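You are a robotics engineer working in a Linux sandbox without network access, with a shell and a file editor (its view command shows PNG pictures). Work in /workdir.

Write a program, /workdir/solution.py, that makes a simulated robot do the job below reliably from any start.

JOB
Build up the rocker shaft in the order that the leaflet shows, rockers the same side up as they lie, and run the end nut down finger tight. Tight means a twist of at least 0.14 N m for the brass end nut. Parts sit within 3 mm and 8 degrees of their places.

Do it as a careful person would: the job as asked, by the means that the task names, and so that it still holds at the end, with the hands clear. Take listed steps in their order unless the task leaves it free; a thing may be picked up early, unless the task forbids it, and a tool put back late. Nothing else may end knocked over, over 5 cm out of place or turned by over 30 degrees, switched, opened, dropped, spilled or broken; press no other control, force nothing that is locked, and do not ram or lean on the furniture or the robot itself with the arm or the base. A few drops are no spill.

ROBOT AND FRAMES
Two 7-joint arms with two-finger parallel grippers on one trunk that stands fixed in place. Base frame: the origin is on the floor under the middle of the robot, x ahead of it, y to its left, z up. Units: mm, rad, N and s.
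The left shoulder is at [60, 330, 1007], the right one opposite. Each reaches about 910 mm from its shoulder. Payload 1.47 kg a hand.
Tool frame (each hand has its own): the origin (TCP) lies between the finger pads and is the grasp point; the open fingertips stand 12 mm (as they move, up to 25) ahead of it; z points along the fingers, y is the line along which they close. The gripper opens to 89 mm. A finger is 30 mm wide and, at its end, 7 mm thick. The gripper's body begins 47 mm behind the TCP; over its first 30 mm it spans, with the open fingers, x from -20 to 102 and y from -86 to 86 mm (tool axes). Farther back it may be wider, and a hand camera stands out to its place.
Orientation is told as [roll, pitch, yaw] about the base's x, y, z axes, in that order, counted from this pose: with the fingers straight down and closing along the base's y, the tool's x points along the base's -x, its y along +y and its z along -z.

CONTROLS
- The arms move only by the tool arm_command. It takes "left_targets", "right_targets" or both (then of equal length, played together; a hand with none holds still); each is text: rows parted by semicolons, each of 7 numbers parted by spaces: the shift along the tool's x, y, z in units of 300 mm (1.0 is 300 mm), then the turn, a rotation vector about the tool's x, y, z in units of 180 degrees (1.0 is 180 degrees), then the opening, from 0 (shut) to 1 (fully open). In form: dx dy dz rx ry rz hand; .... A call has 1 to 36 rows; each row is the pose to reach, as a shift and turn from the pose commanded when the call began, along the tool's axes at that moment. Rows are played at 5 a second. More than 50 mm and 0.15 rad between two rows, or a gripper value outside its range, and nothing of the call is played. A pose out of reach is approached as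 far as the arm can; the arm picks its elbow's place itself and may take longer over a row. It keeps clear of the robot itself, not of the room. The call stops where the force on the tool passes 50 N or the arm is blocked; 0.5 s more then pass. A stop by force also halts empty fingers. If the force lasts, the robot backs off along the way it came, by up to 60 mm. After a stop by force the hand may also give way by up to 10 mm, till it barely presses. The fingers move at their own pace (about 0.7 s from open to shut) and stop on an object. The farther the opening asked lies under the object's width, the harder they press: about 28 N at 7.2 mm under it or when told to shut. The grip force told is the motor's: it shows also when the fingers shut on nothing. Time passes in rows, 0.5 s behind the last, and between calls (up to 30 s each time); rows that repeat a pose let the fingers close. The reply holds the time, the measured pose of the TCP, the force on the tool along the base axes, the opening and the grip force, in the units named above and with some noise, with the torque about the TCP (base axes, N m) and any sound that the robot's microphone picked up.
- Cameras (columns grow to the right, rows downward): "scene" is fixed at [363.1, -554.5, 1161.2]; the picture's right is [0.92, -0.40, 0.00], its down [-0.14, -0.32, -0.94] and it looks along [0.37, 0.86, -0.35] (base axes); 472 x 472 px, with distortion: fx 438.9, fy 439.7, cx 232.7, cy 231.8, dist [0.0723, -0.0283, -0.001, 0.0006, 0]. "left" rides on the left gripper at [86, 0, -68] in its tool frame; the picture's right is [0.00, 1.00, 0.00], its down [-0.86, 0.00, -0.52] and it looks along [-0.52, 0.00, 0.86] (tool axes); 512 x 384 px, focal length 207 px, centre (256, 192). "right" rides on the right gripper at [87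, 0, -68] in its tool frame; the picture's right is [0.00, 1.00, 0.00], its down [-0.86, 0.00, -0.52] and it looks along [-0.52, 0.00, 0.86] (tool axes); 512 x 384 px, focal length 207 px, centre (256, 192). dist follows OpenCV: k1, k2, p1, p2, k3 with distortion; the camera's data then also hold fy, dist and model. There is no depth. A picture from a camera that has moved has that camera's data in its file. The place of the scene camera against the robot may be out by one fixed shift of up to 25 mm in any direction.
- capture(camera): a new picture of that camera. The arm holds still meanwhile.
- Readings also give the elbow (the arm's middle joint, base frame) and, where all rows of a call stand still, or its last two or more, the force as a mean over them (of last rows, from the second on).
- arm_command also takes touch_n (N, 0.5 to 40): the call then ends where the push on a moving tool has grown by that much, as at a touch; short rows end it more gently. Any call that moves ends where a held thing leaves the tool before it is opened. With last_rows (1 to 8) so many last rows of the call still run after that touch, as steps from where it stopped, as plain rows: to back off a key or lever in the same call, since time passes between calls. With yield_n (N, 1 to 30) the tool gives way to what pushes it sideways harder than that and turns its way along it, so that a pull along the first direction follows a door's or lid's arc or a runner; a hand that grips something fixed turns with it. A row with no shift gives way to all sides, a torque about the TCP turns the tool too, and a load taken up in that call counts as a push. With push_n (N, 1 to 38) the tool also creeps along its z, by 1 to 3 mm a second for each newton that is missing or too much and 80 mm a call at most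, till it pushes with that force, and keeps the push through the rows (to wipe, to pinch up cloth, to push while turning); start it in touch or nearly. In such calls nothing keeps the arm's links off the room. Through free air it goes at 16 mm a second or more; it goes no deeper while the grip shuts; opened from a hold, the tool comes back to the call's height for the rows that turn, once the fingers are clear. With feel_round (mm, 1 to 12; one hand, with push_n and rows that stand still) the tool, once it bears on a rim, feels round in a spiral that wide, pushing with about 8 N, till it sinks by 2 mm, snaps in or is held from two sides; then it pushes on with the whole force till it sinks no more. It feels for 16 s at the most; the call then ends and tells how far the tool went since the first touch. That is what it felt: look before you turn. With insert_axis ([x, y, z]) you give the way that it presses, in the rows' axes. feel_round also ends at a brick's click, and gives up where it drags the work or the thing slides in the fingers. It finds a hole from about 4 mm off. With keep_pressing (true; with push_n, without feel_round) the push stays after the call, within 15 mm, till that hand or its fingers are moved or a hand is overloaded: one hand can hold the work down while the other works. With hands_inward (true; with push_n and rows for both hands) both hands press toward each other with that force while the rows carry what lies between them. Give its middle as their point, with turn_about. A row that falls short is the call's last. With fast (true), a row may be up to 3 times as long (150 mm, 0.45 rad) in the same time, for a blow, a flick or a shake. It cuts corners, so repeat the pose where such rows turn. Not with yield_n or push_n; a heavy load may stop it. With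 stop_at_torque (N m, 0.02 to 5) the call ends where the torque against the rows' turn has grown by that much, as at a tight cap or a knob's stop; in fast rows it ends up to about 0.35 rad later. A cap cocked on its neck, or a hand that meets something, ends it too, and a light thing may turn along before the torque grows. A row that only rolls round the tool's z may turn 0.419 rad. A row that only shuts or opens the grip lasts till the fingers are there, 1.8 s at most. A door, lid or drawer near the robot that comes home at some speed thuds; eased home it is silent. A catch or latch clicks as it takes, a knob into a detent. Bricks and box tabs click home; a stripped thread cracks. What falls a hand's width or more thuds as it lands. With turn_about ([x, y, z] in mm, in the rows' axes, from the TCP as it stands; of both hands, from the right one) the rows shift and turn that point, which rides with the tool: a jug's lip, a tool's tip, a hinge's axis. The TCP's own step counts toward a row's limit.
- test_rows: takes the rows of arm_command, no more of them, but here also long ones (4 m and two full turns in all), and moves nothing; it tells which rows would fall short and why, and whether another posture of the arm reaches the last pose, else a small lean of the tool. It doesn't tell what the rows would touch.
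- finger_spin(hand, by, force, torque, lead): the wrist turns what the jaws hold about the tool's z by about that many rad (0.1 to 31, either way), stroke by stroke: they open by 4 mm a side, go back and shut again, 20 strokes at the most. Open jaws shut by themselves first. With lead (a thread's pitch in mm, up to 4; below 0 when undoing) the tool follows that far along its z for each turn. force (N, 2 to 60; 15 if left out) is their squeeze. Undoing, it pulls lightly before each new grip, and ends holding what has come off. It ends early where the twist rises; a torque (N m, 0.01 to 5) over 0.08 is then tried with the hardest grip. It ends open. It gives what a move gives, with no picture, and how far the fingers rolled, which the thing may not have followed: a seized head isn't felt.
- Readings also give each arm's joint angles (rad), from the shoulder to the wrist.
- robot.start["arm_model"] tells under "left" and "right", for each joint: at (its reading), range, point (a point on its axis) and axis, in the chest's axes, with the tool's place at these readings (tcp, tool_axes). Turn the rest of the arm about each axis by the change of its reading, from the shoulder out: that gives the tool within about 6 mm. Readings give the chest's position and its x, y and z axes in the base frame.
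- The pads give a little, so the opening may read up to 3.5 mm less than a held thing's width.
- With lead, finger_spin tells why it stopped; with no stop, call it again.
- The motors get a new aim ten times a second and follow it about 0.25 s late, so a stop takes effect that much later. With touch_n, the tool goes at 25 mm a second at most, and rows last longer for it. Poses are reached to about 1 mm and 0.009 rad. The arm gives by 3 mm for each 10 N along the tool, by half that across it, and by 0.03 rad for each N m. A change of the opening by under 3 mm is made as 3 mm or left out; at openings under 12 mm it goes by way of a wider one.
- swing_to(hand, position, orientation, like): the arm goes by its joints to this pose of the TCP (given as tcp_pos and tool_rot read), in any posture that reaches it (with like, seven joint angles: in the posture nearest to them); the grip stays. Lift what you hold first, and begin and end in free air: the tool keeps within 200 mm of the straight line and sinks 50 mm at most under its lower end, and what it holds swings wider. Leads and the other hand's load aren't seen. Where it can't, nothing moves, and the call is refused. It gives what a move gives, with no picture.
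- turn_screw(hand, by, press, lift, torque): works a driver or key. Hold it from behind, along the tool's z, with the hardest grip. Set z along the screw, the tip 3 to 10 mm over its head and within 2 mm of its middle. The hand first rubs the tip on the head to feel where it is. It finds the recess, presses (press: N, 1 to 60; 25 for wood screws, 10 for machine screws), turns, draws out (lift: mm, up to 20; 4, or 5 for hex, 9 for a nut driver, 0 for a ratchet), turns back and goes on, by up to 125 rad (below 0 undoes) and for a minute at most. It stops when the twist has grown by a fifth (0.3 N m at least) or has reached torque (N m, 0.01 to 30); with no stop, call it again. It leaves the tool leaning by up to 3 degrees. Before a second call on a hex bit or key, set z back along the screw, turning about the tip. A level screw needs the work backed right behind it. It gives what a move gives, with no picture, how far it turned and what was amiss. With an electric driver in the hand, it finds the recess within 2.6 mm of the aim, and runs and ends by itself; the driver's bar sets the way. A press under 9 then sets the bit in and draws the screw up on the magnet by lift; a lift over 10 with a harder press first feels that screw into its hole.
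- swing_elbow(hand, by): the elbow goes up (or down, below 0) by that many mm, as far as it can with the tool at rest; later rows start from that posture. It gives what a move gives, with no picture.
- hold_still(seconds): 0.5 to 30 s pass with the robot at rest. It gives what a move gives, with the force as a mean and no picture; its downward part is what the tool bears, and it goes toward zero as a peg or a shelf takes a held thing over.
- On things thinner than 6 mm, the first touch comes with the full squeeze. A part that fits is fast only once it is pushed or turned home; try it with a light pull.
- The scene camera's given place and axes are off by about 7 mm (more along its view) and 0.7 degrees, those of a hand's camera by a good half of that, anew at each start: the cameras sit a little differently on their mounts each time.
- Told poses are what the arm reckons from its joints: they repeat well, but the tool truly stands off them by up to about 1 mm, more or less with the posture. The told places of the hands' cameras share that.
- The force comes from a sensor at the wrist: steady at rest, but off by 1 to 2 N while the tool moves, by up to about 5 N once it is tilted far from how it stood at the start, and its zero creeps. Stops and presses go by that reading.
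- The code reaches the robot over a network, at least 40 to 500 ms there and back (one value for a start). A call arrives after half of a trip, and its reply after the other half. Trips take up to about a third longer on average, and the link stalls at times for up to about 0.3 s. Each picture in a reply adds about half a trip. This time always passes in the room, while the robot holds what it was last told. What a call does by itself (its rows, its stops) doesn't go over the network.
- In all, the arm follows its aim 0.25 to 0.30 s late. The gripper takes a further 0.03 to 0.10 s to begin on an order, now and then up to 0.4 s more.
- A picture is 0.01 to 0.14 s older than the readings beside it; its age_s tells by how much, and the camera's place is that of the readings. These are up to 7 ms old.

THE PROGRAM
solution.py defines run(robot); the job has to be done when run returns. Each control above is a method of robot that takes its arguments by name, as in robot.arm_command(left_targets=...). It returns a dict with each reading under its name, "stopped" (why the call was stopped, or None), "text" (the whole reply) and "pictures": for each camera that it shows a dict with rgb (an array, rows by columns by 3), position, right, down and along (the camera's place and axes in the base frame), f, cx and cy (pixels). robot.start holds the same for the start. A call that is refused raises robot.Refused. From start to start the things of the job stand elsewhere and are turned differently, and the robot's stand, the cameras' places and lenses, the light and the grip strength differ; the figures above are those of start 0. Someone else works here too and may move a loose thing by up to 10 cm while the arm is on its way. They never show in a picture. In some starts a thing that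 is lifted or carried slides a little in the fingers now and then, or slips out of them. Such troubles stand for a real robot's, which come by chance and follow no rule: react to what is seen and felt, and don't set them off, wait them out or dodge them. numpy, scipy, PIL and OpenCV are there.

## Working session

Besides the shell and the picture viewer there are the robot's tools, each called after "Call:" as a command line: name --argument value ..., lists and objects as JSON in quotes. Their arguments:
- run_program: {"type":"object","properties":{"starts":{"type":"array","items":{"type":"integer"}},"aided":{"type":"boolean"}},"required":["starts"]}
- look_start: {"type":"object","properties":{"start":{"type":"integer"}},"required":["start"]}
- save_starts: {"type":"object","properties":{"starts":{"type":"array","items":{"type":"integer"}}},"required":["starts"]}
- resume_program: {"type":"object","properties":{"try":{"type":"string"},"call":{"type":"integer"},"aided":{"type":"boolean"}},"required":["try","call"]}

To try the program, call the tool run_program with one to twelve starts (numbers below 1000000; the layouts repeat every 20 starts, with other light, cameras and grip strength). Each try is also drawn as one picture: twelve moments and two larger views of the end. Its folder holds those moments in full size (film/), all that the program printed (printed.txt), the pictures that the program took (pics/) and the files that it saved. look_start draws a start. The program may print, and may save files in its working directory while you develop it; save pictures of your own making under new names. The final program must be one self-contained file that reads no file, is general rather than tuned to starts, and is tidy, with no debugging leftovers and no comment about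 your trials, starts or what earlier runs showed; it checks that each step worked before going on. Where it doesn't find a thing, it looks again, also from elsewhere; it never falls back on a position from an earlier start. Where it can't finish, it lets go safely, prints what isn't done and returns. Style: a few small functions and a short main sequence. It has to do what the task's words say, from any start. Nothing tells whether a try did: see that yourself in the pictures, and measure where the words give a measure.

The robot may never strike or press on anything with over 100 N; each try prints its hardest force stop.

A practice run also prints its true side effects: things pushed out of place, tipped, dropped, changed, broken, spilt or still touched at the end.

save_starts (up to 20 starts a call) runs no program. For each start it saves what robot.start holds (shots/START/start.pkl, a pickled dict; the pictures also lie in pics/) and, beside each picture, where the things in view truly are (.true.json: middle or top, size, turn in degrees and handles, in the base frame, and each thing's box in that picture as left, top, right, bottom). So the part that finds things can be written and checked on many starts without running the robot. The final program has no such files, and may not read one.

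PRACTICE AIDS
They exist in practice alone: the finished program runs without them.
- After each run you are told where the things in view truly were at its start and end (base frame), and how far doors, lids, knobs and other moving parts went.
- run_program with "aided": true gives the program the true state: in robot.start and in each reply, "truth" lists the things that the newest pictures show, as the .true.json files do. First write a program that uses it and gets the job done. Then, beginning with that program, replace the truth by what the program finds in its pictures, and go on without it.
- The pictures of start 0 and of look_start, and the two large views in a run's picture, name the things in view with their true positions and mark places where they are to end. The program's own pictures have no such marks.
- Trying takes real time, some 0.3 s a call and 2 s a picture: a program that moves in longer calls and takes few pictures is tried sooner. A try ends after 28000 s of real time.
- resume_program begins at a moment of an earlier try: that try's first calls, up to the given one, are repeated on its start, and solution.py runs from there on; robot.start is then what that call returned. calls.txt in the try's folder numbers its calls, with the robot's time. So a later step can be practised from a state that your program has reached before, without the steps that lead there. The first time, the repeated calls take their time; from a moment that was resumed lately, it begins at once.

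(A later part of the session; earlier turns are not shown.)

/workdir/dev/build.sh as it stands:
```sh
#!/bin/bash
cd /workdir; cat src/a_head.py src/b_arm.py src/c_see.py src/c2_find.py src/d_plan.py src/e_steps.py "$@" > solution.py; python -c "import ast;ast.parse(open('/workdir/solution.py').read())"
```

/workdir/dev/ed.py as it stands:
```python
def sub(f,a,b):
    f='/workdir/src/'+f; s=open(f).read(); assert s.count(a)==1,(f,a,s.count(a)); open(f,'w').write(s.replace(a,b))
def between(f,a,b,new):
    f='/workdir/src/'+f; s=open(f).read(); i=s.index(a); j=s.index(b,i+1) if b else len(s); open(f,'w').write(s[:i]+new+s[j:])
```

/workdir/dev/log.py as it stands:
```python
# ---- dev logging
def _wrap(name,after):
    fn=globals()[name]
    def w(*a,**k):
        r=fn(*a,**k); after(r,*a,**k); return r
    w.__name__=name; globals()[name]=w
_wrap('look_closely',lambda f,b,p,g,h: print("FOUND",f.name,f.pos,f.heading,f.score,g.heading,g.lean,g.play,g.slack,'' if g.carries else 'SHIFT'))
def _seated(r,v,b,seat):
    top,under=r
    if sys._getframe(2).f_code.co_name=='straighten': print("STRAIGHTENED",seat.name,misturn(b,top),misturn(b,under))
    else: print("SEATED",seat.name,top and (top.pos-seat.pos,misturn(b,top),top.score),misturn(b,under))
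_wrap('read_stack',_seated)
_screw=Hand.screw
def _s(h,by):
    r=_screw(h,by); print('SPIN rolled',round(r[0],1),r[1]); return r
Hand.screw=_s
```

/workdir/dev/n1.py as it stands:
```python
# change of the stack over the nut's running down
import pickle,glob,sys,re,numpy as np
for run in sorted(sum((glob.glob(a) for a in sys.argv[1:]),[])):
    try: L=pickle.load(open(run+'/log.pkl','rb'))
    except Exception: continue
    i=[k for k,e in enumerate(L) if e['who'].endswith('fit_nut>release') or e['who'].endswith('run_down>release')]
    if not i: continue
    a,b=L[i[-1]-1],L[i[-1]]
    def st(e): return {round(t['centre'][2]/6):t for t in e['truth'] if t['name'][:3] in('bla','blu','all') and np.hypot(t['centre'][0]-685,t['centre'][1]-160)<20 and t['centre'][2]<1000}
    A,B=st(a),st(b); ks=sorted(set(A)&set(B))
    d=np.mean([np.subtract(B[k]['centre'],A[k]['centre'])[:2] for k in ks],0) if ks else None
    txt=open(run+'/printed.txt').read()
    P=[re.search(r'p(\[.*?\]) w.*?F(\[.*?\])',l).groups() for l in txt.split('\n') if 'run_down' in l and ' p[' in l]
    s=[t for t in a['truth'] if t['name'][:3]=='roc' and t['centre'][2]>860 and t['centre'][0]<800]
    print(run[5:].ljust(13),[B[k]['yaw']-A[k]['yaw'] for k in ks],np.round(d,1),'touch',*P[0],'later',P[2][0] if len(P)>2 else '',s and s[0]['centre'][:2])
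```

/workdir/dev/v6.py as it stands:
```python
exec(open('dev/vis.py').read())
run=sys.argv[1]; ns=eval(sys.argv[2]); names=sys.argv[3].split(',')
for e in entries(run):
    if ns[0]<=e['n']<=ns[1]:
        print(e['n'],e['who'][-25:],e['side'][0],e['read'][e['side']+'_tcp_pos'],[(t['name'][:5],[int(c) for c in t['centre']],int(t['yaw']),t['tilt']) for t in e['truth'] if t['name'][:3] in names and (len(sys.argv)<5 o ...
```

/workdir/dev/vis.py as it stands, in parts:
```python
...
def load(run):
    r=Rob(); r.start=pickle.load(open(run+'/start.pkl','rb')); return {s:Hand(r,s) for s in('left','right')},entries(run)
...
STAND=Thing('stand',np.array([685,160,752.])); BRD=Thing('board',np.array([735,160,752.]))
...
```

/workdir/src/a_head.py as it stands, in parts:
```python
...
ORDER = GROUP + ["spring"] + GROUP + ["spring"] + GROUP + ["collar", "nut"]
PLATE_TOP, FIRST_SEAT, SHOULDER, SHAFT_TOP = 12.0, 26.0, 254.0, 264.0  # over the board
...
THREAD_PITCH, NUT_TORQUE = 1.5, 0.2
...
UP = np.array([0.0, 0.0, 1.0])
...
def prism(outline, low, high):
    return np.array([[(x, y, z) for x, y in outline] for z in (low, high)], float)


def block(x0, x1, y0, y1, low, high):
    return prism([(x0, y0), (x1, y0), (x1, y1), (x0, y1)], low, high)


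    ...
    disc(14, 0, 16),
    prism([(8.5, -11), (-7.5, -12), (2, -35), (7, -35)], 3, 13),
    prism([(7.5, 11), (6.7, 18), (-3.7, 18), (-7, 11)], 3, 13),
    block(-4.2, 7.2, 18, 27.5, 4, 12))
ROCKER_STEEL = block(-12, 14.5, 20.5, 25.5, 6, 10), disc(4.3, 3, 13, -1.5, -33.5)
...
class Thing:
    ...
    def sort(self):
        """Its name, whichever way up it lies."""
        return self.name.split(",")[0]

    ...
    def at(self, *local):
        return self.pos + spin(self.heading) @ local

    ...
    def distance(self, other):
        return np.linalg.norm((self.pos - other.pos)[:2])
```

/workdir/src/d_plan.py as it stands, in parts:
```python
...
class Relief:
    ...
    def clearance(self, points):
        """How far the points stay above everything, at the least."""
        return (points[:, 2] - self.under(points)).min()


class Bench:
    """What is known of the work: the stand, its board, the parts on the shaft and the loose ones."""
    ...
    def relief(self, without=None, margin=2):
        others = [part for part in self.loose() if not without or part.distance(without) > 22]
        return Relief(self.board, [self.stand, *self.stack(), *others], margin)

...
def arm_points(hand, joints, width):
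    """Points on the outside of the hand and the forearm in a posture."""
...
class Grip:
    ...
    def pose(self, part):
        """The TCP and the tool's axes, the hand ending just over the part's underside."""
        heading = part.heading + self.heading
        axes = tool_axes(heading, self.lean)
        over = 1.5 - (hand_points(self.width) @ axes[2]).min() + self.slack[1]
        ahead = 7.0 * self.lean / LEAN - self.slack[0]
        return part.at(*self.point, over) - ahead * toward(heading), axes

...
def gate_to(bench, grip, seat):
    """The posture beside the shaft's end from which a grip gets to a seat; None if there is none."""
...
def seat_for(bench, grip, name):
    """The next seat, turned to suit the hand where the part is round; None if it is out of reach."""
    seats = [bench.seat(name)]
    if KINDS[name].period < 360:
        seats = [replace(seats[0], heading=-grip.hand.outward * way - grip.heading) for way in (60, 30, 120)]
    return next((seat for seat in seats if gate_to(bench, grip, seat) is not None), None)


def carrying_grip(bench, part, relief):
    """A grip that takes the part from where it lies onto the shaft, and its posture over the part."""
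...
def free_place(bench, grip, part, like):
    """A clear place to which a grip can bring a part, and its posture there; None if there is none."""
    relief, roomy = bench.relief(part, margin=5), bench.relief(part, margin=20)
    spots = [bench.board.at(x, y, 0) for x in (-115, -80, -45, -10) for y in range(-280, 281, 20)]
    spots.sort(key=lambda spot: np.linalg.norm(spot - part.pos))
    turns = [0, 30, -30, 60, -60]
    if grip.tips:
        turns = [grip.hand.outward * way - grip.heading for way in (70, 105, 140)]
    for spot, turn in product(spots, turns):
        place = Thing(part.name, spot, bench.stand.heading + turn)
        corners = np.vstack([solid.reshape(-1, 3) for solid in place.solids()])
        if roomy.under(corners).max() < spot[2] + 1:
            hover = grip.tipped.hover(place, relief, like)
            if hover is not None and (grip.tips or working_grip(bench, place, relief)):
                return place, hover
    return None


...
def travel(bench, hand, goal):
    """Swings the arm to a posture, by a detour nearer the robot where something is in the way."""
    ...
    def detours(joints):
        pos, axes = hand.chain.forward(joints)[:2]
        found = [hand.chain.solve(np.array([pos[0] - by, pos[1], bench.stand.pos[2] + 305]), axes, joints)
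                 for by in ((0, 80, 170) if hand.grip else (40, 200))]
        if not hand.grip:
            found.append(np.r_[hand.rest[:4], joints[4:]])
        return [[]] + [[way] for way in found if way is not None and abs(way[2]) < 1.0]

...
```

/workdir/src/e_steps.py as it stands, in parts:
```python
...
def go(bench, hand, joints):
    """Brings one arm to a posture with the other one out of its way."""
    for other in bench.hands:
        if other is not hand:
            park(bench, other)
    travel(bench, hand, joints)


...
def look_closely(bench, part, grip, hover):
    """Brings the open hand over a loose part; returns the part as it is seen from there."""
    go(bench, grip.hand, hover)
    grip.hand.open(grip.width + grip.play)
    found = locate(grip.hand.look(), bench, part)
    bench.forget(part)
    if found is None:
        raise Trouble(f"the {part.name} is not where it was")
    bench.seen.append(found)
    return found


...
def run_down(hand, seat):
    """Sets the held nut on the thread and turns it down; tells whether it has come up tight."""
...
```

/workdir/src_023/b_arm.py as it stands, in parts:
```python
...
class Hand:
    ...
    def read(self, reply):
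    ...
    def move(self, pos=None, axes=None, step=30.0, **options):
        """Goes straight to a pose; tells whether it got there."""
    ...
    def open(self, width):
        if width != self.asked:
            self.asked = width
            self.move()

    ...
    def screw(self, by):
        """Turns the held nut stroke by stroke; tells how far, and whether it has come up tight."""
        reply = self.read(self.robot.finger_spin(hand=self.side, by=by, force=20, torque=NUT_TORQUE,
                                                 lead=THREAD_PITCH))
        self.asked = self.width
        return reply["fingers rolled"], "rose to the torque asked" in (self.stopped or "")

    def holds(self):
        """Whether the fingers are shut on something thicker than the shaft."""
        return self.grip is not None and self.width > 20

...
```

```bash
cd /workdir; python - <<'EOF'
exec(open('dev/ed.py').read())
between('e_steps.py','def run_down','def fit_nut','''def run_down(hand, seat):
    """Sets the held nut on the thread and turns it down; tells whether it has come up tight."""
    low, axes = hand.grip.pose(seat)
    rise = SHAFT_TOP - SHOULDER
    for _ in range(2):
        if hand.move(low + (rise + 1.5) * UP, axes, step=1, touch_n=3):
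            break
    if not hand.holds() or hand.pos[2] > low[2] + rise + 5:
        return False
    hand.open(hand.grip.width + 5)  # a loose nut finds the thread without jolting the stand
    for _ in range(8):
        hand.move(low + max(rise - 1, 0.5) * UP)
        rolled, tight = hand.screw(10)
        rise -= THREAD_PITCH * rolled / (2 * np.pi)
        if tight or not hand.holds():
            return tight and rise < 4
    return False


''')
EOF
cat > dev/n3.py <<'EOF'
exec(open('dev/vis.py').read())
hands,L=load('runs/026_start41'); H=[hands['left'],hands['right']]
def fake(h):
    def swing(j): h.joints=j; return True
    h.swing=swing
for h in H: fake(h); h.width=40
for name,n in(('nut',12),('collar',11),('blue rocker',10),('pedestal',9),('black rocker',8),('spring',7)):
    b=Bench(H,STAND,BRD); b.fitted=ORDER[:n]; print(name)
    for x in(-115,-80,-45,-10,30):
        row=''
        for y in range(-280,281,20):
            p=Thing(name,BRD.at(x,y,0),0.); 
            if p.distance(STAND)<95: row+=' '; continue
            b.seen=[p]; plan=carrying_grip(b,p,b.relief(p))
            if not plan: row+='.'; continue
            g,hov=plan; h=g.hand; h.joints=h.rest; h.grip=None; ch=h.side[0]
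            try:
                travel(b,h,hov); h.grip=g; b.seen=[]
                try: travel(b,h,gate_to(b,g,seat_for(b,g,name)))
                except Trouble: ch='G'
            except Trouble: ch='X'
            h.grip=None; row+=ch
        print('%5d'%x,row,flush=True)
EOF
time python dev/n3.py
```

```text
nut
 -115 .lllllllll.       .llllllllll
  -80 ...lllllll         llllllllll
  -45 ......lll.         llllllllll
  -10 ..........         llllllllll
   30 ............     ..llllllllll
collar
 -115 rrrrrrrrrrr       lllllllllll
  -80 rrrrrrrrrr         llllllllll
  -45 rrrrrrrrrr         llllllllll
  -10 rrrrrrrrrr         llllllllll
   30 rrrrrrrrrr..     ..llllllllll
blue rocker
 -115 rrrrrrrrrrr       lllllllllll
  -80 rrrrrrrrrr         llllllllll
  -45 rrrrrrrrrr         llllllllll
  -10 rrrrrrrrrr         llllllllll
   30 rrrrrrrrrr..     ..llllllllll
pedestal
 -115 lllll......       .llllllllll
  -80 ll........         llllllllll
  -45 ll........         llllllllll
  -10 ll........         llllllllll
   30 ............     ..lllll.....
black rocker
 -115 rrrrrrrrrrr       lllllllllll
  -80 rrrrrrrrrr         llllllllll
  -45 rrrrrrrrrr         llllllllll
  -10 rrrrrrrrrr         llllllllll
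   30 rrrrrrrrrr..     ..llllllllll
spring
 -115 rrrrrrrrrrr       lllllllllll
  -80 rrrrrrrrrr         llllllllll
  -45 rrrrrrrrrr         llllllllll
  -10 rrrrrrrrrr         llllllllll
   30 rrrrrrrrrr..     ..llllllllll
real	6m8.818s
user	6m8.781s
sys	0m0.176s
```

```bash
cd /workdir; cat > dev/n4.py <<'EOF'
exec(open('dev/n3.py').read().split('for name,n in')[0])
ST=Thing('stand',np.array([686.66,160.62,751.93]))
b=Bench(H,ST,BRD); b.fitted=ORDER[:12]; name='nut'
for x in(680,686,692,698):
    row=''
    for y in range(20,56,5):
        p=Thing(name,np.array([x,y,751.93]),0.); b.seen=[p]; rel=b.relief(p); plan=carrying_grip(b,p,rel)
        if not plan: row+='   .   '; continue
        g,hov=plan; h=g.hand; h.joints=h.rest; h.grip=None; ch=h.side[0]
        try: travel(b,h,hov)
        except Trouble: ch='X'
        row+=' %s%4.0f '%(ch,b.relief().clearance(arm_points(h,hov,h.width)))
    print(x,row,flush=True)
EOF
time python dev/n4.py
```

```text
680  l  92  l  92  l  92  l  92  l  92  l  92  l  92  X  92 
686  l  92  l  92  l  92  l  92  l  92  l  92  l  92  l  35 
692  l  92  l  92  l  92  l  92  l  92  l  92  X  92    .   
698  l  92  l  92  l  92  l  92  l  92  l  92  X  92    .   
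real	0m29.969s
user	0m29.900s
sys	0m0.188s
```

```bash
cd /workdir; python - <<'EOF'
exec(open('dev/ed.py').read())
sub('d_plan.py',"for by in ((0, 80, 170) if hand.grip else (40, 200))]","for by in (0, 80, 170)]")
sub('d_plan.py',"""    spots.sort(key=lambda spot: np.linalg.norm(spot - part.pos))
""","""    spots.sort(key=lambda spot: abs(np.linalg.norm(spot - part.pos) - 60))
""")
sub('e_steps.py',"""    go(bench, grip.hand, hover)
    grip.hand.open(grip.width + grip.play)
""","""    try:
        go(bench, grip.hand, hover)
    except Trouble:
        bench.misses.append((part, grip))
        raise
    grip.hand.open(grip.width + grip.play)
""")
EOF
time python dev/n4.py
```

```text
680  l  92  l  92  l  92  l  92  l  92  l  92  X  92  X  92 
686  l  92  l  92  l  92  l  92  l  92  l  92  X  92  X  35 
692  l  92  l  92  l  92  l  92  l  92  l  92  X  92    .   
698  l  92  l  92  l  92  l  92  l  92  l  92  l  92    .   
real	0m35.827s
user	0m35.824s
sys	0m0.155s
```

```bash
cd /workdir; python - <<'EOF'
exec(open('dev/ed.py').read())
sub('d_plan.py',"for by in (0, 80, 170)]","for by in ((0, 80, 170) if hand.grip else (40, 200))]")
sub('d_plan.py',"""    spots.sort(key=lambda spot: abs(np.linalg.norm(spot - part.pos) - 60))
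""","""    spots = sorted((spot for spot in spots if np.linalg.norm(spot - part.pos) > 35),
                   key=lambda spot: np.linalg.norm(spot - part.pos))
""")
EOF
cat > dev/n5.py <<'EOF'
# heading bias of the rocker model against the truth
import glob,re,pickle,numpy as np
F={};S={}
for run in sorted(glob.glob('runs/02[3-6]*')):
    L={e['n']:e for e in pickle.load(open(run+'/log.pkl','rb'))}; last=None
    for l in open(run+'/printed.txt'):
        m=re.match(r'   #(\d+) .*picture',l)
        if m: last=L[int(m[1])]
        l=re.sub(r'np.float64','',l)
        m=re.match(r'FOUND (black rocker|blue rocker|pedestal) \[ *(\S+) +(\S+) +(\S+) *\] (\S+)',l)
        if m:
            p=np.array(m.groups()[1:3],float); key={'p':'all'}.get(m[1][0],m[1][:3])
            t=min((t for t in last['truth'] if t['name'][:3]==key),key=lambda t:np.hypot(*(t['centre'][:2]-p)))
            if t['tilt']<3: F.setdefault((m[1],last['side']),[]).append((t['yaw']+90-float(m[5])+180)%360-180)
        m=re.match(r'SEATED (black rocker|blue rocker|pedestal) .*\]\), \(?(-?[\d.e-]+)\)?,',l)
        if m:
            key={'p':'all'}.get(m[1][0],m[1][:3]); T=[t for t in last['truth'] if t['name'][:3]==key and np.hypot(t['centre'][0]-685,t['centre'][1]-160)<20]
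            if T:
                t=max(T,key=lambda t:t['centre'][2])
                if t['tilt']<3: S.setdefault((m[1],last['side']),[]).append(t['yaw']+90+float(m[2]))
for D in(F,S):
    for k,v in D.items(): print(k,len(v),'median %.1f mean %.1f sd %.1f'%(np.median(v),np.mean(v),np.std(v)))
EOF
python dev/n5.py
```

```text
('black rocker', 'left') 93 median -0.8 mean -0.7 sd 0.4
('pedestal', 'left') 106 median 1.6 mean 1.4 sd 0.9
('blue rocker', 'right') 80 median -1.6 mean -1.6 sd 0.4
('black rocker', 'left') 75 median -0.6 mean -0.6 sd 0.7
('pedestal', 'left') 74 median 0.5 mean 0.7 sd 0.8
('blue rocker', 'right') 75 median -1.2 mean -1.2 sd 0.7
```

```bash
cd /workdir; python - <<'EOF'
exec(open('dev/ed.py').read())
sub('a_head.py',"""    prism([(8.5, -11), (-7.5, -12), (2, -35), (7, -35)], 3, 13),
    prism([(7.5, 11), (6.7, 18), (-3.7, 18), (-7, 11)], 3, 13),
    block(-4.2, 7.2, 18, 27.5, 4, 12))""","""    prism([(8.7, -11), (-7.3, -12), (2.6, -35), (7.6, -35)], 3, 13),
    prism([(7.3, 11), (6.4, 18), (-4, 18), (-7.2, 11)], 3, 13),
    block(-4.6, 6.8, 18, 27.5, 4, 12))""")
EOF
dev/build.sh; awk 'length>110{print FILENAME": "FNR": "length}' solution.py; python -m pyflakes solution.py 2>&1 | head; python - <<'EOF'
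import ast,re
s=open('/workdir/solution.py').read(); t=ast.parse(s)
names=set()
for n in ast.walk(t):
    if isinstance(n,(ast.FunctionDef,ast.ClassDef)): names.add(n.name)
    if isinstance(n,ast.Name) and isinstance(n.ctx,ast.Store): names.add(n.id)
    if isinstance(n,ast.Attribute) and isinstance(n.ctx,ast.Store): names.add(n.attr)
    if isinstance(n,ast.alias): names.add(n.asname or n.name)
    if isinstance(n,ast.arg): names.add(n.arg)
print([n for n in names if len(re.findall(r'\b'+re.escape(n)+r'\b',s))<2])
print(sorted(((n.end_lineno-n.lineno+1,n.name) for n in ast.walk(t) if isinstance(n,ast.FunctionDef)),reverse=True)[:8])
print(re.findall(r'\n\n\n\n+.{30}',s), [m.start() for m in re.finditer(r'[^\n]\n\n?# -----',s)])
EOF
dev/build.sh dev/rec.py dev/log.py
```

```text
solution.py: 931: 112
python3.13: No module named pyflakes
['run']
[(29, 'travel'), (22, 'outline'), (22, 'fetch'), (22, 'calibrate'), (20, 'slide_on'), (19, 'straighten'), (17, 'run_down'), (17, 'free_place')]
[] [16504]
```

Call:
run_program --starts '[49,50,51,52,53,54,55,56,57,58]' --aided true

```text
start 49: the program ran to its end; ended at 740 s after 314 calls; force stops 0; side effects: none; picture: runs/036_start49/film.png
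truly, at the start (base frame, mm): black exhaust rocker middle [692.0, 406.0, 760.0], turned -82.0 degrees; alloy pedestal middle [700.0, 304.0, 762.0], turned -86.0 degrees; blue inlet rocker middle [767.0, -109.0, 760.0], turned -85.0 degrees; yellow spacer spring middle [620.0, -20.0, 767.0], turned -90.0 degrees; black exhaust rocker middle [621.0, 410.0, 760.0], turned -96.0 degrees; alloy pedestal middle [780.0, 311.0, 762.0], turned -95.0 degrees; blue inlet rocker middle [691.0, -105.0, 760.0], turned -98.0 degrees; yellow spacer spring middle [690.0, -20.0, 767.0], turned -90.0 degrees; black exhaust rocker middle [766.0, 410.0, 760.0], turned -94.0 degrees; alloy pedestal middle [620.0, 305.0, 762.0], turned -90.0 degrees; blue inlet rocker middle [622.0, -109.0, 760.0], turned -86.0 degrees; bronze thrust collar middle [765.0, -10.0, 757.0], turned -90.0 degrees; brass end nut middle [645.0, 45.0, 758.0], turned -90.0 degrees
truly, at the end (base frame, mm): black exhaust rocker middle [686.0, 155.0, 868.0], turned -91.0 degrees; alloy pedestal middle [675.0, 159.0, 886.0], turned -89.0 degrees; blue inlet rocker middle [686.0, 155.0, 986.0], turned -90.0 degrees; yellow spacer spring middle [686.0, 160.0, 845.0], turned -90.0 degrees; black exhaust rocker middle [686.0, 155.0, 786.0], turned -91.0 degrees; alloy pedestal middle [675.0, 160.0, 968.0], turned -90.0 degrees; blue inlet rocker middle [687.0, 156.0, 904.0], turned -90.0 degrees; yellow spacer spring middle [685.0, 159.0, 927.0], turned -90.0 degrees; black exhaust rocker middle [686.0, 155.0, 950.0], turned -91.0 degrees; alloy pedestal middle [676.0, 160.0, 804.0], turned -89.0 degrees; blue inlet rocker middle [687.0, 156.0, 822.0], turned -89.0 degrees; bronze thrust collar middle [685.0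, 160.0, 999.0], turned -91.0 degrees; brass end nut middle [685.0, 160.0, 1012.0], turned -87.0 degrees; rocker shaft stand middle [685.0, 160.0, 884.0], turned -90.0 degrees

start 50: the program ran to its end; ended at 786 s after 331 calls; force stops 0; side effects: none; picture: runs/036_start50/film.png
truly, at the start (base frame, mm): black exhaust rocker middle [692.0, 406.0, 760.0], turned -82.0 degrees; alloy pedestal middle [700.0, 304.0, 762.0], turned -86.0 degrees; blue inlet rocker middle [767.0, -109.0, 760.0], turned -85.0 degrees; yellow spacer spring middle [620.0, -20.0, 767.0], turned -90.0 degrees; black exhaust rocker middle [621.0, 410.0, 760.0], turned -96.0 degrees; alloy pedestal middle [780.0, 311.0, 762.0], turned -95.0 degrees; blue inlet rocker middle [691.0, -105.0, 760.0], turned -98.0 degrees; yellow spacer spring middle [690.0, -20.0, 767.0], turned -90.0 degrees; black exhaust rocker middle [766.0, 410.0, 760.0], turned -94.0 degrees; alloy pedestal middle [620.0, 305.0, 762.0], turned -90.0 degrees; blue inlet rocker middle [622.0, -109.0, 760.0], turned -86.0 degrees; bronze thrust collar middle [765.0, -10.0, 757.0], turned -90.0 degrees; brass end nut middle [645.0, 45.0, 758.0], turned -90.0 degrees; rocker shaft stand middle [685.0, 160.0, 884.0], turned -90.0 degrees
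truly, at the end (base frame, mm): black exhaust rocker middle [687.0, 155.0, 868.0], turned -91.0 degrees; alloy pedestal middle [676.0, 159.0, 886.0], turned -90.0 degrees; blue inlet rocker middle [687.0, 155.0, 986.0], turned -90.0 degrees; yellow spacer spring middle [686.0, 159.0, 845.0], turned -90.0 degrees; black exhaust rocker middle [687.0, 155.0, 786.0], turned -91.0 degrees; alloy pedestal middle [676.0, 159.0, 968.0], turned -90.0 degrees; blue inlet rocker middle [687.0, 155.0, 904.0], turned -89.0 degrees; yellow spacer spring middle [685.0, 159.0, 927.0], turned -90.0 degrees; black exhaust rocker middle [687.0, 155.0, 950.0], turned -91.0 degrees; alloy pedestal middle [676.0, 160.0, 804.0], turned -90.0 degrees; blue inlet rocker middle [688.0, 155.0, 822.0], turned -90.0 degrees; bronze thrust collar middle [686.0, 159.0, 999.0], turned -89.0 degrees; brass end nut middle [686.0, 160.0, 1012.0], turned -92.0 degrees; rocker shaft stand middle [686.0, 160.0, 884.0], turned -90.0 degrees

start 51: the program ran to its end; ended at 874 s after 347 calls; force stops 0; side effects: none; picture: runs/036_start51/film.png
truly, at the start (base frame, mm): black exhaust rocker middle [692.0, 405.0, 760.0], turned -82.0 degrees; alloy pedestal middle [700.0, 304.0, 762.0], turned -86.0 degrees; blue inlet rocker middle [767.0, -110.0, 760.0], turned -85.0 degrees; yellow spacer spring middle [620.0, -20.0, 767.0], turned -90.0 degrees; black exhaust rocker middle [621.0, 410.0, 760.0], turned -96.0 degrees; alloy pedestal middle [780.0, 311.0, 762.0], turned -95.0 degrees; blue inlet rocker middle [691.0, -105.0, 760.0], turned -98.0 degrees; yellow spacer spring middle [690.0, -20.0, 767.0], turned -90.0 degrees; black exhaust rocker middle [766.0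, 410.0, 760.0], turned -94.0 degrees; alloy pedestal middle [620.0, 305.0, 762.0], turned -90.0 degrees; blue inlet rocker middle [622.0, -110.0, 760.0], turned -86.0 degrees; bronze thrust collar middle [765.0, -10.0, 757.0], turned -90.0 degrees; brass end nut middle [645.0, 45.0, 758.0], turned -90.0 degrees
truly, at the end (base frame, mm): black exhaust rocker middle [687.0, 156.0, 786.0], turned -90.0 degrees; alloy pedestal middle [700.0, 304.0, 762.0], turned -86.0 degrees; blue inlet rocker middle [767.0, -110.0, 760.0], turned -85.0 degrees; yellow spacer spring middle [685.0, 160.0, 845.0], turned -90.0 degrees; black exhaust rocker middle [562.0, 422.0, 753.0], turned -172.0 degrees; alloy pedestal middle [780.0, 311.0, 762.0], turned -95.0 degrees; blue inlet rocker middle [691.0, -105.0, 760.0], turned -98.0 degrees; yellow spacer spring middle [690.0, -20.0, 767.0], turned -90.0 degrees; black exhaust rocker middle [766.0, 410.0, 760.0], turned -94.0 degrees; alloy pedestal middle [676.0, 159.0, 804.0], turned -89.0 degrees; blue inlet rocker middle [687.0, 155.0, 822.0], turned -90.0 degrees; bronze thrust collar middle [765.0, -10.0, 757.0], turned -90.0 degrees; brass end nut middle [645.0, 45.0, 758.0], turned -90.0 degrees; rocker shaft stand middle [685.0, 160.0, 884.0], turned -90.0 degrees

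start 52: the program ran to its end; ended at 803 s after 314 calls; force stops 0; side effects: none; picture: runs/036_start52/film.png
truly, at the start (base frame, mm): black exhaust rocker middle [692.0, 405.0, 760.0], turned -82.0 degrees; alloy pedestal middle [700.0, 304.0, 762.0], turned -86.0 degrees; blue inlet rocker middle [767.0, -110.0, 760.0], turned -85.0 degrees; yellow spacer spring middle [620.0, -20.0, 767.0], turned -90.0 degrees; black exhaust rocker middle [621.0, 410.0, 760.0], turned -96.0 degrees; alloy pedestal middle [780.0, 311.0, 762.0], turned -95.0 degrees; blue inlet rocker middle [691.0, -105.0, 760.0], turned -98.0 degrees; yellow spacer spring middle [690.0, -20.0, 767.0], turned -90.0 degrees; black exhaust rocker middle [766.0, 410.0, 760.0], turned -94.0 degrees; alloy pedestal middle [620.0, 305.0, 762.0], turned -90.0 degrees; blue inlet rocker middle [622.0, -110.0, 760.0], turned -86.0 degrees; bronze thrust collar middle [765.0, -10.0, 757.0], turned -90.0 degrees; brass end nut middle [645.0, 45.0, 758.0], turned -90.0 degrees; rocker shaft stand middle [685.0, 160.0, 884.0], turned -90.0 degrees
truly, at the end (base frame, mm): black exhaust rocker middle [686.0, 156.0, 868.0], turned -90.0 degrees; alloy pedestal middle [675.0, 160.0, 886.0], turned -90.0 degrees; blue inlet rocker middle [686.0, 155.0, 986.0], turned -92.0 degrees; yellow spacer spring middle [685.0, 159.0, 845.0], turned -90.0 degrees; black exhaust rocker middle [686.0, 155.0, 786.0], turned -91.0 degrees; alloy pedestal middle [675.0, 160.0, 968.0], turned -90.0 degrees; blue inlet rocker middle [686.0, 155.0, 904.0], turned -92.0 degrees; yellow spacer spring middle [684.0, 160.0, 927.0], turned -90.0 degrees; black exhaust rocker middle [685.0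, 156.0, 950.0], turned -91.0 degrees; alloy pedestal middle [675.0, 160.0, 804.0], turned -90.0 degrees; blue inlet rocker middle [686.0, 155.0, 822.0], turned -91.0 degrees; bronze thrust collar middle [685.0, 160.0, 999.0], turned -89.0 degrees; brass end nut middle [685.0, 160.0, 1012.0], turned -84.0 degrees; rocker shaft stand middle [685.0, 160.0, 884.0], turned -90.0 degrees

start 53: the program ran to its end; ended at 809 s after 343 calls; force stops 0; side effects: none; picture: runs/036_start53/film.png
truly, at the start (base frame, mm): black exhaust rocker middle [692.0, 405.0, 760.0], turned -82.0 degrees; alloy pedestal middle [700.0, 304.0, 762.0], turned -86.0 degrees; blue inlet rocker middle [767.0, -110.0, 760.0], turned -85.0 degrees; yellow spacer spring middle [620.0, -20.0, 767.0], turned -90.0 degrees; black exhaust rocker middle [621.0, 410.0, 760.0], turned -96.0 degrees; alloy pedestal middle [780.0, 311.0, 762.0], turned -95.0 degrees; blue inlet rocker middle [691.0, -105.0, 760.0], turned -98.0 degrees; yellow spacer spring middle [690.0, -20.0, 767.0], turned -90.0 degrees; black exhaust rocker middle [766.0, 410.0, 760.0], turned -94.0 degrees; alloy pedestal middle [620.0, 305.0, 762.0], turned -90.0 degrees; blue inlet rocker middle [622.0, -110.0, 760.0], turned -86.0 degrees; bronze thrust collar middle [765.0, -10.0, 757.0], turned -90.0 degrees; brass end nut middle [645.0, 45.0, 758.0], turned -90.0 degrees
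truly, at the end (base frame, mm): black exhaust rocker middle [686.0, 155.0, 868.0], turned -91.0 degrees; alloy pedestal middle [676.0, 160.0, 886.0], turned -90.0 degrees; blue inlet rocker middle [686.0, 155.0, 986.0], turned -91.0 degrees; yellow spacer spring middle [684.0, 159.0, 845.0], turned -91.0 degrees; black exhaust rocker middle [686.0, 156.0, 786.0], turned -91.0 degrees; alloy pedestal middle [675.0, 160.0, 968.0], turned -91.0 degrees; blue inlet rocker middle [686.0, 155.0, 904.0], turned -92.0 degrees; yellow spacer spring middle [684.0, 159.0, 927.0], turned -90.0 degrees; black exhaust rocker middle [687.0, 155.0, 950.0], turned -91.0 degrees; alloy pedestal middle [676.0, 160.0, 804.0], turned -90.0 degrees; blue inlet rocker middle [686.0, 155.0, 822.0], turned -94.0 degrees; bronze thrust collar middle [685.0, 159.0, 999.0], turned -90.0 degrees; brass end nut middle [685.0, 160.0, 1012.0], turned -88.0 degrees; rocker shaft stand middle [685.0, 160.0, 884.0], turned -90.0 degrees

start 54: the program ran to its end; ended at 869 s after 317 calls; force stops 0; side effects: none; picture: runs/036_start54/film.png
truly, at the start (base frame, mm): black exhaust rocker middle [692.0, 405.0, 760.0], turned -82.0 degrees; alloy pedestal middle [700.0, 304.0, 762.0], turned -86.0 degrees; blue inlet rocker middle [767.0, -110.0, 760.0], turned -85.0 degrees; yellow spacer spring middle [620.0, -20.0, 767.0], turned -90.0 degrees; black exhaust rocker middle [621.0, 410.0, 760.0], turned -96.0 degrees; alloy pedestal middle [780.0, 311.0, 762.0], turned -95.0 degrees; blue inlet rocker middle [691.0, -105.0, 760.0], turned -98.0 degrees; yellow spacer spring middle [690.0, -20.0, 767.0], turned -90.0 degrees; black exhaust rocker middle [766.0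, 410.0, 760.0], turned -94.0 degrees; alloy pedestal middle [620.0, 305.0, 762.0], turned -90.0 degrees; blue inlet rocker middle [622.0, -110.0, 760.0], turned -86.0 degrees; bronze thrust collar middle [765.0, -10.0, 757.0], turned -90.0 degrees; brass end nut middle [645.0, 45.0, 758.0], turned -90.0 degrees; rocker shaft stand middle [685.0, 160.0, 884.0], turned -90.0 degrees
truly, at the end (base frame, mm): black exhaust rocker middle [686.0, 156.0, 868.0], turned -92.0 degrees; alloy pedestal middle [676.0, 160.0, 886.0], turned -90.0 degrees; blue inlet rocker middle [686.0, 155.0, 986.0], turned -93.0 degrees; yellow spacer spring middle [684.0, 160.0, 845.0], turned -90.0 degrees; black exhaust rocker middle [686.0, 156.0, 786.0], turned -93.0 degrees; alloy pedestal middle [676.0, 160.0, 968.0], turned -89.0 degrees; blue inlet rocker middle [686.0, 156.0, 904.0], turned -91.0 degrees; yellow spacer spring middle [684.0, 159.0, 927.0], turned -91.0 degrees; black exhaust rocker middle [687.0, 155.0, 950.0], turned -91.0 degrees; alloy pedestal middle [675.0, 160.0, 804.0], turned -90.0 degrees; blue inlet rocker middle [687.0, 156.0, 822.0], turned -91.0 degrees; bronze thrust collar middle [685.0, 160.0, 999.0], turned -90.0 degrees; brass end nut middle [685.0, 160.0, 1012.0], turned -88.0 degrees; rocker shaft stand middle [685.0, 160.0, 884.0], turned -90.0 degrees

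start 55: the program ran to its end; ended at 863 s after 367 calls; force stops 0; side effects: none; picture: runs/036_start55/film.png
truly, at the start (base frame, mm): black exhaust rocker middle [692.0, 405.0, 760.0], turned -82.0 degrees; alloy pedestal middle [700.0, 304.0, 762.0], turned -86.0 degrees; blue inlet rocker middle [767.0, -110.0, 760.0], turned -85.0 degrees; yellow spacer spring middle [620.0, -20.0, 767.0], turned -90.0 degrees; black exhaust rocker middle [621.0, 410.0, 760.0], turned -96.0 degrees; alloy pedestal middle [780.0, 311.0, 762.0], turned -95.0 degrees; blue inlet rocker middle [691.0, -105.0, 760.0], turned -98.0 degrees; yellow spacer spring middle [690.0, -20.0, 767.0], turned -90.0 degrees; black exhaust rocker middle [766.0, 410.0, 760.0], turned -94.0 degrees; alloy pedestal middle [620.0, 305.0, 762.0], turned -90.0 degrees; blue inlet rocker middle [622.0, -110.0, 760.0], turned -86.0 degrees; bronze thrust collar middle [765.0, -10.0, 757.0], turned -90.0 degrees; brass end nut middle [645.0, 45.0, 758.0], turned -90.0 degrees; rocker shaft stand middle [685.0, 160.0, 884.0], turned -90.0 degrees
truly, at the end (base frame, mm): black exhaust rocker middle [687.0, 155.0, 868.0], turned -87.0 degrees; alloy pedestal middle [676.0, 160.0, 886.0], turned -89.0 degrees; blue inlet rocker middle [687.0, 155.0, 986.0], turned -91.0 degrees; yellow spacer spring middle [686.0, 160.0, 845.0], turned -90.0 degrees; black exhaust rocker middle [686.0, 155.0, 786.0], turned -91.0 degrees; alloy pedestal middle [676.0, 159.0, 968.0], turned -90.0 degrees; blue inlet rocker middle [687.0, 155.0, 904.0], turned -88.0 degrees; yellow spacer spring middle [686.0, 159.0, 927.0], turned -90.0 degrees; black exhaust rocker middle [687.0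, 155.0, 950.0], turned -90.0 degrees; alloy pedestal middle [676.0, 159.0, 804.0], turned -89.0 degrees; blue inlet rocker middle [687.0, 155.0, 822.0], turned -90.0 degrees; bronze thrust collar middle [686.0, 160.0, 999.0], turned -92.0 degrees; brass end nut middle [685.0, 160.0, 1012.0], turned -90.0 degrees; rocker shaft stand middle [685.0, 160.0, 884.0], turned -90.0 degrees

start 56: the program ran to its end; ended at 851 s after 351 calls; force stops 0; side effects: none; picture: runs/036_start56/film.png
truly, at the start (base frame, mm): black exhaust rocker middle [692.0, 405.0, 760.0], turned -82.0 degrees; alloy pedestal middle [700.0, 304.0, 762.0], turned -86.0 degrees; blue inlet rocker middle [767.0, -110.0, 760.0], turned -85.0 degrees; yellow spacer spring middle [620.0, -20.0, 767.0], turned -90.0 degrees; black exhaust rocker middle [621.0, 410.0, 760.0], turned -96.0 degrees; alloy pedestal middle [780.0, 311.0, 762.0], turned -95.0 degrees; blue inlet rocker middle [691.0, -105.0, 760.0], turned -98.0 degrees; yellow spacer spring middle [690.0, -20.0, 767.0], turned -90.0 degrees; black exhaust rocker middle [766.0, 410.0, 760.0], turned -94.0 degrees; alloy pedestal middle [620.0, 305.0, 762.0], turned -90.0 degrees; blue inlet rocker middle [622.0, -110.0, 760.0], turned -86.0 degrees; bronze thrust collar middle [765.0, -10.0, 757.0], turned -90.0 degrees; brass end nut middle [645.0, 45.0, 758.0], turned -90.0 degrees; rocker shaft stand middle [685.0, 160.0, 884.0], turned -90.0 degrees
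truly, at the end (base frame, mm): black exhaust rocker middle [687.0, 156.0, 868.0], turned -91.0 degrees; alloy pedestal middle [676.0, 160.0, 886.0], turned -90.0 degrees; blue inlet rocker middle [687.0, 156.0, 986.0], turned -91.0 degrees; yellow spacer spring middle [685.0, 160.0, 845.0], turned -91.0 degrees; black exhaust rocker middle [687.0, 156.0, 786.0], turned -91.0 degrees; alloy pedestal middle [676.0, 160.0, 968.0], turned -90.0 degrees; blue inlet rocker middle [687.0, 156.0, 904.0], turned -90.0 degrees; yellow spacer spring middle [686.0, 160.0, 927.0], turned -90.0 degrees; black exhaust rocker middle [687.0, 155.0, 950.0], turned -91.0 degrees; alloy pedestal middle [676.0, 160.0, 804.0], turned -90.0 degrees; blue inlet rocker middle [687.0, 156.0, 822.0], turned -91.0 degrees; bronze thrust collar middle [685.0, 160.0, 999.0], turned -90.0 degrees; brass end nut middle [686.0, 160.0, 1012.0], turned -88.0 degrees; rocker shaft stand middle [686.0, 160.0, 884.0], turned -90.0 degrees

start 57: the program ran to its end; ended at 777 s after 340 calls; force stops 0; side effects: none; picture: runs/036_start57/film.png
truly, at the start (base frame, mm): black exhaust rocker middle [692.0, 405.0, 760.0], turned -82.0 degrees; alloy pedestal middle [700.0, 304.0, 762.0], turned -86.0 degrees; blue inlet rocker middle [767.0, -110.0, 760.0], turned -85.0 degrees; yellow spacer spring middle [620.0, -20.0, 767.0], turned -90.0 degrees; black exhaust rocker middle [621.0, 410.0, 760.0], turned -96.0 degrees; alloy pedestal middle [780.0, 311.0, 762.0], turned -95.0 degrees; blue inlet rocker middle [691.0, -105.0, 760.0], turned -98.0 degrees; yellow spacer spring middle [690.0, -20.0, 767.0], turned -90.0 degrees; black exhaust rocker middle [766.0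, 410.0, 760.0], turned -94.0 degrees; alloy pedestal middle [620.0, 305.0, 762.0], turned -90.0 degrees; blue inlet rocker middle [622.0, -110.0, 760.0], turned -86.0 degrees; bronze thrust collar middle [765.0, -10.0, 757.0], turned -90.0 degrees; brass end nut middle [645.0, 45.0, 758.0], turned -90.0 degrees; rocker shaft stand middle [685.0, 160.0, 884.0], turned -90.0 degrees; rocker job board middle [735.0, 160.0, 752.0], turned -90.0 degrees
truly, at the end (base frame, mm): black exhaust rocker middle [686.0, 155.0, 868.0], turned -93.0 degrees; alloy pedestal middle [675.0, 159.0, 886.0], turned -90.0 degrees; blue inlet rocker middle [687.0, 155.0, 986.0], turned -90.0 degrees; yellow spacer spring middle [685.0, 159.0, 845.0], turned -90.0 degrees; black exhaust rocker middle [686.0, 156.0, 786.0], turned -90.0 degrees; alloy pedestal middle [675.0, 160.0, 968.0], turned -90.0 degrees; blue inlet rocker middle [687.0, 155.0, 904.0], turned -89.0 degrees; yellow spacer spring middle [685.0, 159.0, 927.0], turned -90.0 degrees; black exhaust rocker middle [686.0, 156.0, 950.0], turned -90.0 degrees; alloy pedestal middle [675.0, 159.0, 804.0], turned -90.0 degrees; blue inlet rocker middle [687.0, 155.0, 822.0], turned -89.0 degrees; bronze thrust collar middle [685.0, 159.0, 999.0], turned -90.0 degrees; brass end nut middle [685.0, 160.0, 1012.0], turned -88.0 degrees; rocker shaft stand middle [685.0, 160.0, 884.0], turned -90.0 degrees

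start 58: the program ran to its end; ended at 808 s after 318 calls; force stops 0; side effects: none; picture: runs/036_start58/film.png
truly, at the start (base frame, mm): black exhaust rocker middle [692.0, 405.0, 760.0], turned -82.0 degrees; alloy pedestal middle [700.0, 304.0, 762.0], turned -86.0 degrees; blue inlet rocker middle [767.0, -110.0, 760.0], turned -85.0 degrees; yellow spacer spring middle [620.0, -20.0, 767.0], turned -90.0 degrees; black exhaust rocker middle [621.0, 410.0, 760.0], turned -96.0 degrees; alloy pedestal middle [780.0, 311.0, 762.0], turned -95.0 degrees; blue inlet rocker middle [691.0, -105.0, 760.0], turned -98.0 degrees; yellow spacer spring middle [690.0, -20.0, 767.0], turned -90.0 degrees; black exhaust rocker middle [766.0, 410.0, 760.0], turned -94.0 degrees; alloy pedestal middle [620.0, 305.0, 762.0], turned -90.0 degrees; blue inlet rocker middle [622.0, -110.0, 760.0], turned -86.0 degrees; bronze thrust collar middle [765.0, -10.0, 757.0], turned -90.0 degrees; brass end nut middle [645.0, 45.0, 758.0], turned -90.0 degrees
truly, at the end (base frame, mm): black exhaust rocker middle [687.0, 155.0, 868.0], turned -90.0 degrees; alloy pedestal middle [676.0, 159.0, 886.0], turned -89.0 degrees; blue inlet rocker middle [687.0, 154.0, 986.0], turned -90.0 degrees; yellow spacer spring middle [686.0, 159.0, 845.0], turned -90.0 degrees; black exhaust rocker middle [686.0, 155.0, 786.0], turned -90.0 degrees; alloy pedestal middle [675.0, 159.0, 968.0], turned -89.0 degrees; blue inlet rocker middle [687.0, 154.0, 904.0], turned -90.0 degrees; yellow spacer spring middle [685.0, 159.0, 927.0], turned -90.0 degrees; black exhaust rocker middle [687.0, 155.0, 950.0], turned -90.0 degrees; alloy pedestal middle [676.0, 159.0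, 804.0], turned -90.0 degrees; blue inlet rocker middle [686.0, 154.0, 822.0], turned -91.0 degrees; bronze thrust collar middle [685.0, 159.0, 999.0], turned -89.0 degrees; brass end nut middle [685.0, 159.0, 1012.0], turned -90.0 degrees; rocker shaft stand middle [685.0, 159.0, 884.0], turned -90.0 degrees
```

```bash
cd /workdir; python dev/summ.py runs/036_start51 | cut -c1-200 | uniq -f1 | head -50; python dev/summ.py runs/036_start{49,50,52,53,54,55,56,57,58} | grep -v -E 'STRAIGHT|built up|end t' | cut -c1-130 | grep -E 'again|LOST|runs/' | sed 's/|.*//' | cut -c1-110
```

```text
runs/036_start51 
    #37 LOST add_part>bring_over_shaft>travel>swing p[644.9, 336.7, 975.5] 
    #39 the black rocker slipped in the fingers; trying again | 
    #53 the black rocker, upside down is not where it was; trying again | 
    #59 the black rocker, pad up is not where it was; trying again | 
    #68 the black rocker, upside down is not where it was; trying again | 
    #118 the black rocker, pad up is not where it was; trying again | 
    #124 the black rocker, upside down is not where it was; trying again | 
    #133 the black rocker, upside down is not where it was; trying again | bla:-0/-0 ped:-0/-1 blu:0/1 F spr:-0/0 
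    #226 the black rocker, upside down is not where it was; trying again | 
    #253 the black rocker, pad up is not where it was; trying again | 
    #263 the black rocker, upside down is not where it was; trying again | 
    #282 the black rocker, pad up is not where it was; trying again | 
    #295 the black rocker, upside down is not where it was; trying again | 
    #317 the black rocker, pad up is not where it was; trying again | 
    #327 the black rocker, upside down is not where it was; trying again | 
    #346 the black rocker, pad up is not where it was; trying again | 
    #346 Not done: the black rocker could not be fitted. Still to be fitted: black rocker, pedestal, blue rocker, spring, black rocker, pedestal, blue rocker, collar, nut. | 
    #347 end t 873.5 |
runs/036_start49 bla:-2/-0 F ped:-1/-2 blu:-1/1 F spr:-0/0 bla:-1/-0 F ped:-2/-1 blu:-0/1 spr:-0/-0 bla:-1/-0 
runs/036_start50 F bla:-0/-0 F ped:-1/-2 F blu:0/-0 spr:-0/-0 F bla:-1/-0 F ped:-2/-1 F blu:0/0 F spr:-0/-0 F 
runs/036_start52 bla:-1/-0 F ped:-1/-3 blu:-1/-0 F spr:-0/-1 F bla:-0/-0 ped:-0/-1 blu:-2/0 spr:-0/-2 F bla:-1
runs/036_start53 bla:-1/-0 F ped:-0/-3 blu:-3/0 spr:-0/-3 bla:-2/-0 
    #141 the pedestal did not come between the fingers; trying again 
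runs/036_start54 F bla:-2/-0 F ped:-0/-4 F blu:-1/0 spr:-0/-0 bla:-2/-0 F ped:-0/-4 F blu:-2/0 F spr:-0/-1 F b
runs/036_start55 bla:-0/-0 
    #56 the pedestal did not come between the fingers; trying again 
runs/036_start56 bla:-1/-0 F ped:-0/-3 blu:0/1 spr:-0/-1 F bla:-6/-0 
runs/036_start57 bla:-0/-0 ped:-0/-2 
    #79 the blue rocker did not come between the fingers; trying again 
    #207 LOST add_part>fetch>pick_up p[762.5, 420.7, 866.5] 
    #207 the black rocker slipped in the fingers; trying again 
runs/036_start58 F bla:-0/-0 F ped:-0/-1 blu:-1/-0 spr:-0/-1 F bla:-1/-0 F ped:0/-0 blu:-0/0 F spr:-0/-0 F bla
```

```bash
cd /workdir; python dev/n1.py 'runs/036*' | cut -c1-110; python dev/v6.py runs/036_start51 110,200 bla | cut -c1-260 | head -24
```

```text
036_start49   [0.0, 0.0, 0.0, 0.0, 0.0, 0.0, 0.0, 0.0, 0.0] [-0.1  0.1] touch [684.5, 161.0, 1043.6] [-0.8, -0
036_start50   [0.0, 0.0, 0.0, 0.0, 0.0, 0.0, 0.0, 0.0, 0.0] [0.1 0. ] touch [687.7, 159.0, 1044.1] [0.5, -0.3,
036_start52   [0.0, 0.0, 0.0, 0.0, 0.0, 0.0, 0.0, -1.0, -1.0] [-0.1  0. ] touch [684.5, 161.0, 1044.1] [0.3, 0
036_start53   [0.0, 0.0, 0.0, 0.0, 0.0, 0.0, 0.0, 0.0, 0.0] [ 0.  -0.3] touch [684.7, 160.5, 1043.4] [-0.2, -0
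036_start54   [0.0, 0.0, 0.0, 0.0, 0.0, 0.0, 0.0, 0.0, 0.0] [0. 0.] touch [683.9, 160.2, 1044.4] [0.2, 0.0, -0
036_start55   [0.0, 0.0, 0.0, 0.0, 0.0, 0.0, 0.0, 0.0, 0.0] [0. 0.] touch [685.8, 157.2, 1045.6] [0.5, -0.1, 0
036_start56   [0.0, 0.0, 0.0, 0.0, 0.0, 0.0, 0.0, 0.0, 0.0] [0.  0.1] touch [685.0, 159.9, 1044.7] [-0.2, 0.0,
036_start57   [0.0, 0.0, 0.0, 0.0, 0.0, 0.0, 0.0, 0.0, 0.0] [-0.2  0. ] touch [683.9, 159.9, 1044.3] [-0.3, -0
036_start58   [0.0, 0.0, 0.0, 0.0, 0.0, 0.0, 0.0, 0.0, 0.0] [ 0.1 -0.2] touch [688.0, 157.9, 1044.5] [-0.4, -0
111 art>fetch>look_for>survey l [632.0, 473.7, 949.7] [('black', [692, 405, 760], -82, 0), ('black', [562, 422, 753], -172, 168), ('black', [766, 410, 760], -94, 0)]
114 art>fetch>look_for>survey r [634.8, -166.6, 950.9] [('black', [692, 405, 760], -82, 0), ('black', [562, 422, 753], -172, 168), ('black', [766, 410, 760], -94, 0)]
118 d_part>fetch>look_closely l [559.3, 421.1, 857.8] [('black', [692, 405, 760], -82, 0), ('black', [562, 422, 753], -172, 168), ('black', [766, 410, 760], -94, 0)]
121 art>fetch>look_for>survey l [657.7, 393.9, 997.8] [('black', [692, 405, 760], -82, 0), ('black', [562, 422, 753], -172, 168), ('black', [766, 410, 760], -94, 0)]
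124 d_part>fetch>look_closely l [558.3, 420.0, 858.4] [('black', [692, 405, 760], -82, 0), ('black', [562, 422, 753], -172, 168), ('black', [766, 410, 760], -94, 0)]
127 art>fetch>look_for>survey l [592.8, 353.4, 989.9] [('black', [692, 405, 760], -82, 0), ('black', [562, 422, 753], -172, 168), ('black', [766, 410, 760], -94, 0)]
130 d_part>fetch>look_closely l [754.4, 410.0, 866.1] [('black', [692, 405, 760], -82, 0), ('black', [562, 422, 753], -172, 168), ('black', [766, 410, 760], -94, 0)]
133 d_part>fetch>look_closely l [559.4, 420.4, 858.2] [('black', [692, 405, 760], -82, 0), ('black', [562, 422, 753], -172, 168), ('black', [766, 410, 760], -94, 0)]
136 art>fetch>look_for>survey l [632.5, 473.9, 949.7] [('black', [692, 405, 760], -82, 0), ('black', [562, 422, 753], -172, 168), ('black', [766, 410, 760], -94, 0)]
139 d_part>fetch>look_closely l [686.5, 416.7, 870.1] [('black', [692, 405, 760], -82, 0), ('black', [562, 422, 753], -172, 168), ('black', [766, 410, 760], -94, 0)]
145 add_part>bring_over_shaft l [641.4, 268.3, 1053.7] [('black', [645, 257, 1034], -89, 0), ('black', [562, 422, 753], -172, 168), ('black', [766, 410, 760], -94, 0)]
151 add_part>release l [682.2, 166.4, 896.3] [('black', [687, 156, 786], -90, 0), ('black', [562, 422, 753], -172, 168), ('black', [766, 410, 760], -94, 0)]
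155 art>fetch>look_for>survey l [657.3, 393.9, 997.8] [('black', [687, 156, 786], -90, 0), ('black', [562, 422, 753], -172, 168), ('black', [766, 410, 760], -94, 0)]
158 art>fetch>look_for>survey r [660.0, -86.8, 997.6] [('black', [687, 156, 786], -90, 0), ('black', [562, 422, 753], -172, 168), ('black', [766, 410, 760], -94, 0)]
162 d_part>fetch>look_closely l [622.0, 312.9, 868.5] [('black', [687, 156, 786], -90, 0), ('black', [562, 422, 753], -172, 168), ('black', [766, 410, 760], -94, 0)]
168 add_part>bring_over_shaft l [675.9, 276.6, 1052.9] [('black', [687, 156, 786], -90, 0), ('black', [562, 422, 753], -172, 168), ('black', [766, 410, 760], -94, 0)]
174 add_part>release l [675.4, 166.6, 910.2] [('black', [687, 156, 786], -90, 0), ('black', [562, 422, 753], -172, 168), ('black', [766, 410, 760], -94, 0)]
178 art>fetch>look_for>survey r [660.1, -85.8, 997.6] [('black', [687, 156, 786], -90, 0), ('black', [562, 422, 753], -172, 168), ('black', [766, 410, 760], -94, 0)]
182 ook_at_shaft>look_down_on r [682.9, 153.4, 931.9] [('black', [687, 156, 786], -90, 0), ('black', [562, 422, 753], -172, 168), ('black', [766, 410, 760], -94, 0)]
186 d_part>fetch>look_closely r [619.0, -111.5, 870.3] [('black', [687, 156, 786], -90, 0), ('black', [562, 422, 753], -172, 168), ('black', [766, 410, 760], -94, 0)]
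192 add_part>bring_over_shaft r [642.2, 51.5, 1054.3] [('black', [687, 156, 786], -90, 0), ('black', [562, 422, 753], -172, 168), ('black', [766, 410, 760], -94, 0)]
198 add_part>release r [684.4, 153.9, 930.8] [('black', [687, 156, 786], -90, 0), ('black', [562, 422, 753], -172, 168), ('black', [766, 410, 760], -94, 0)]
```

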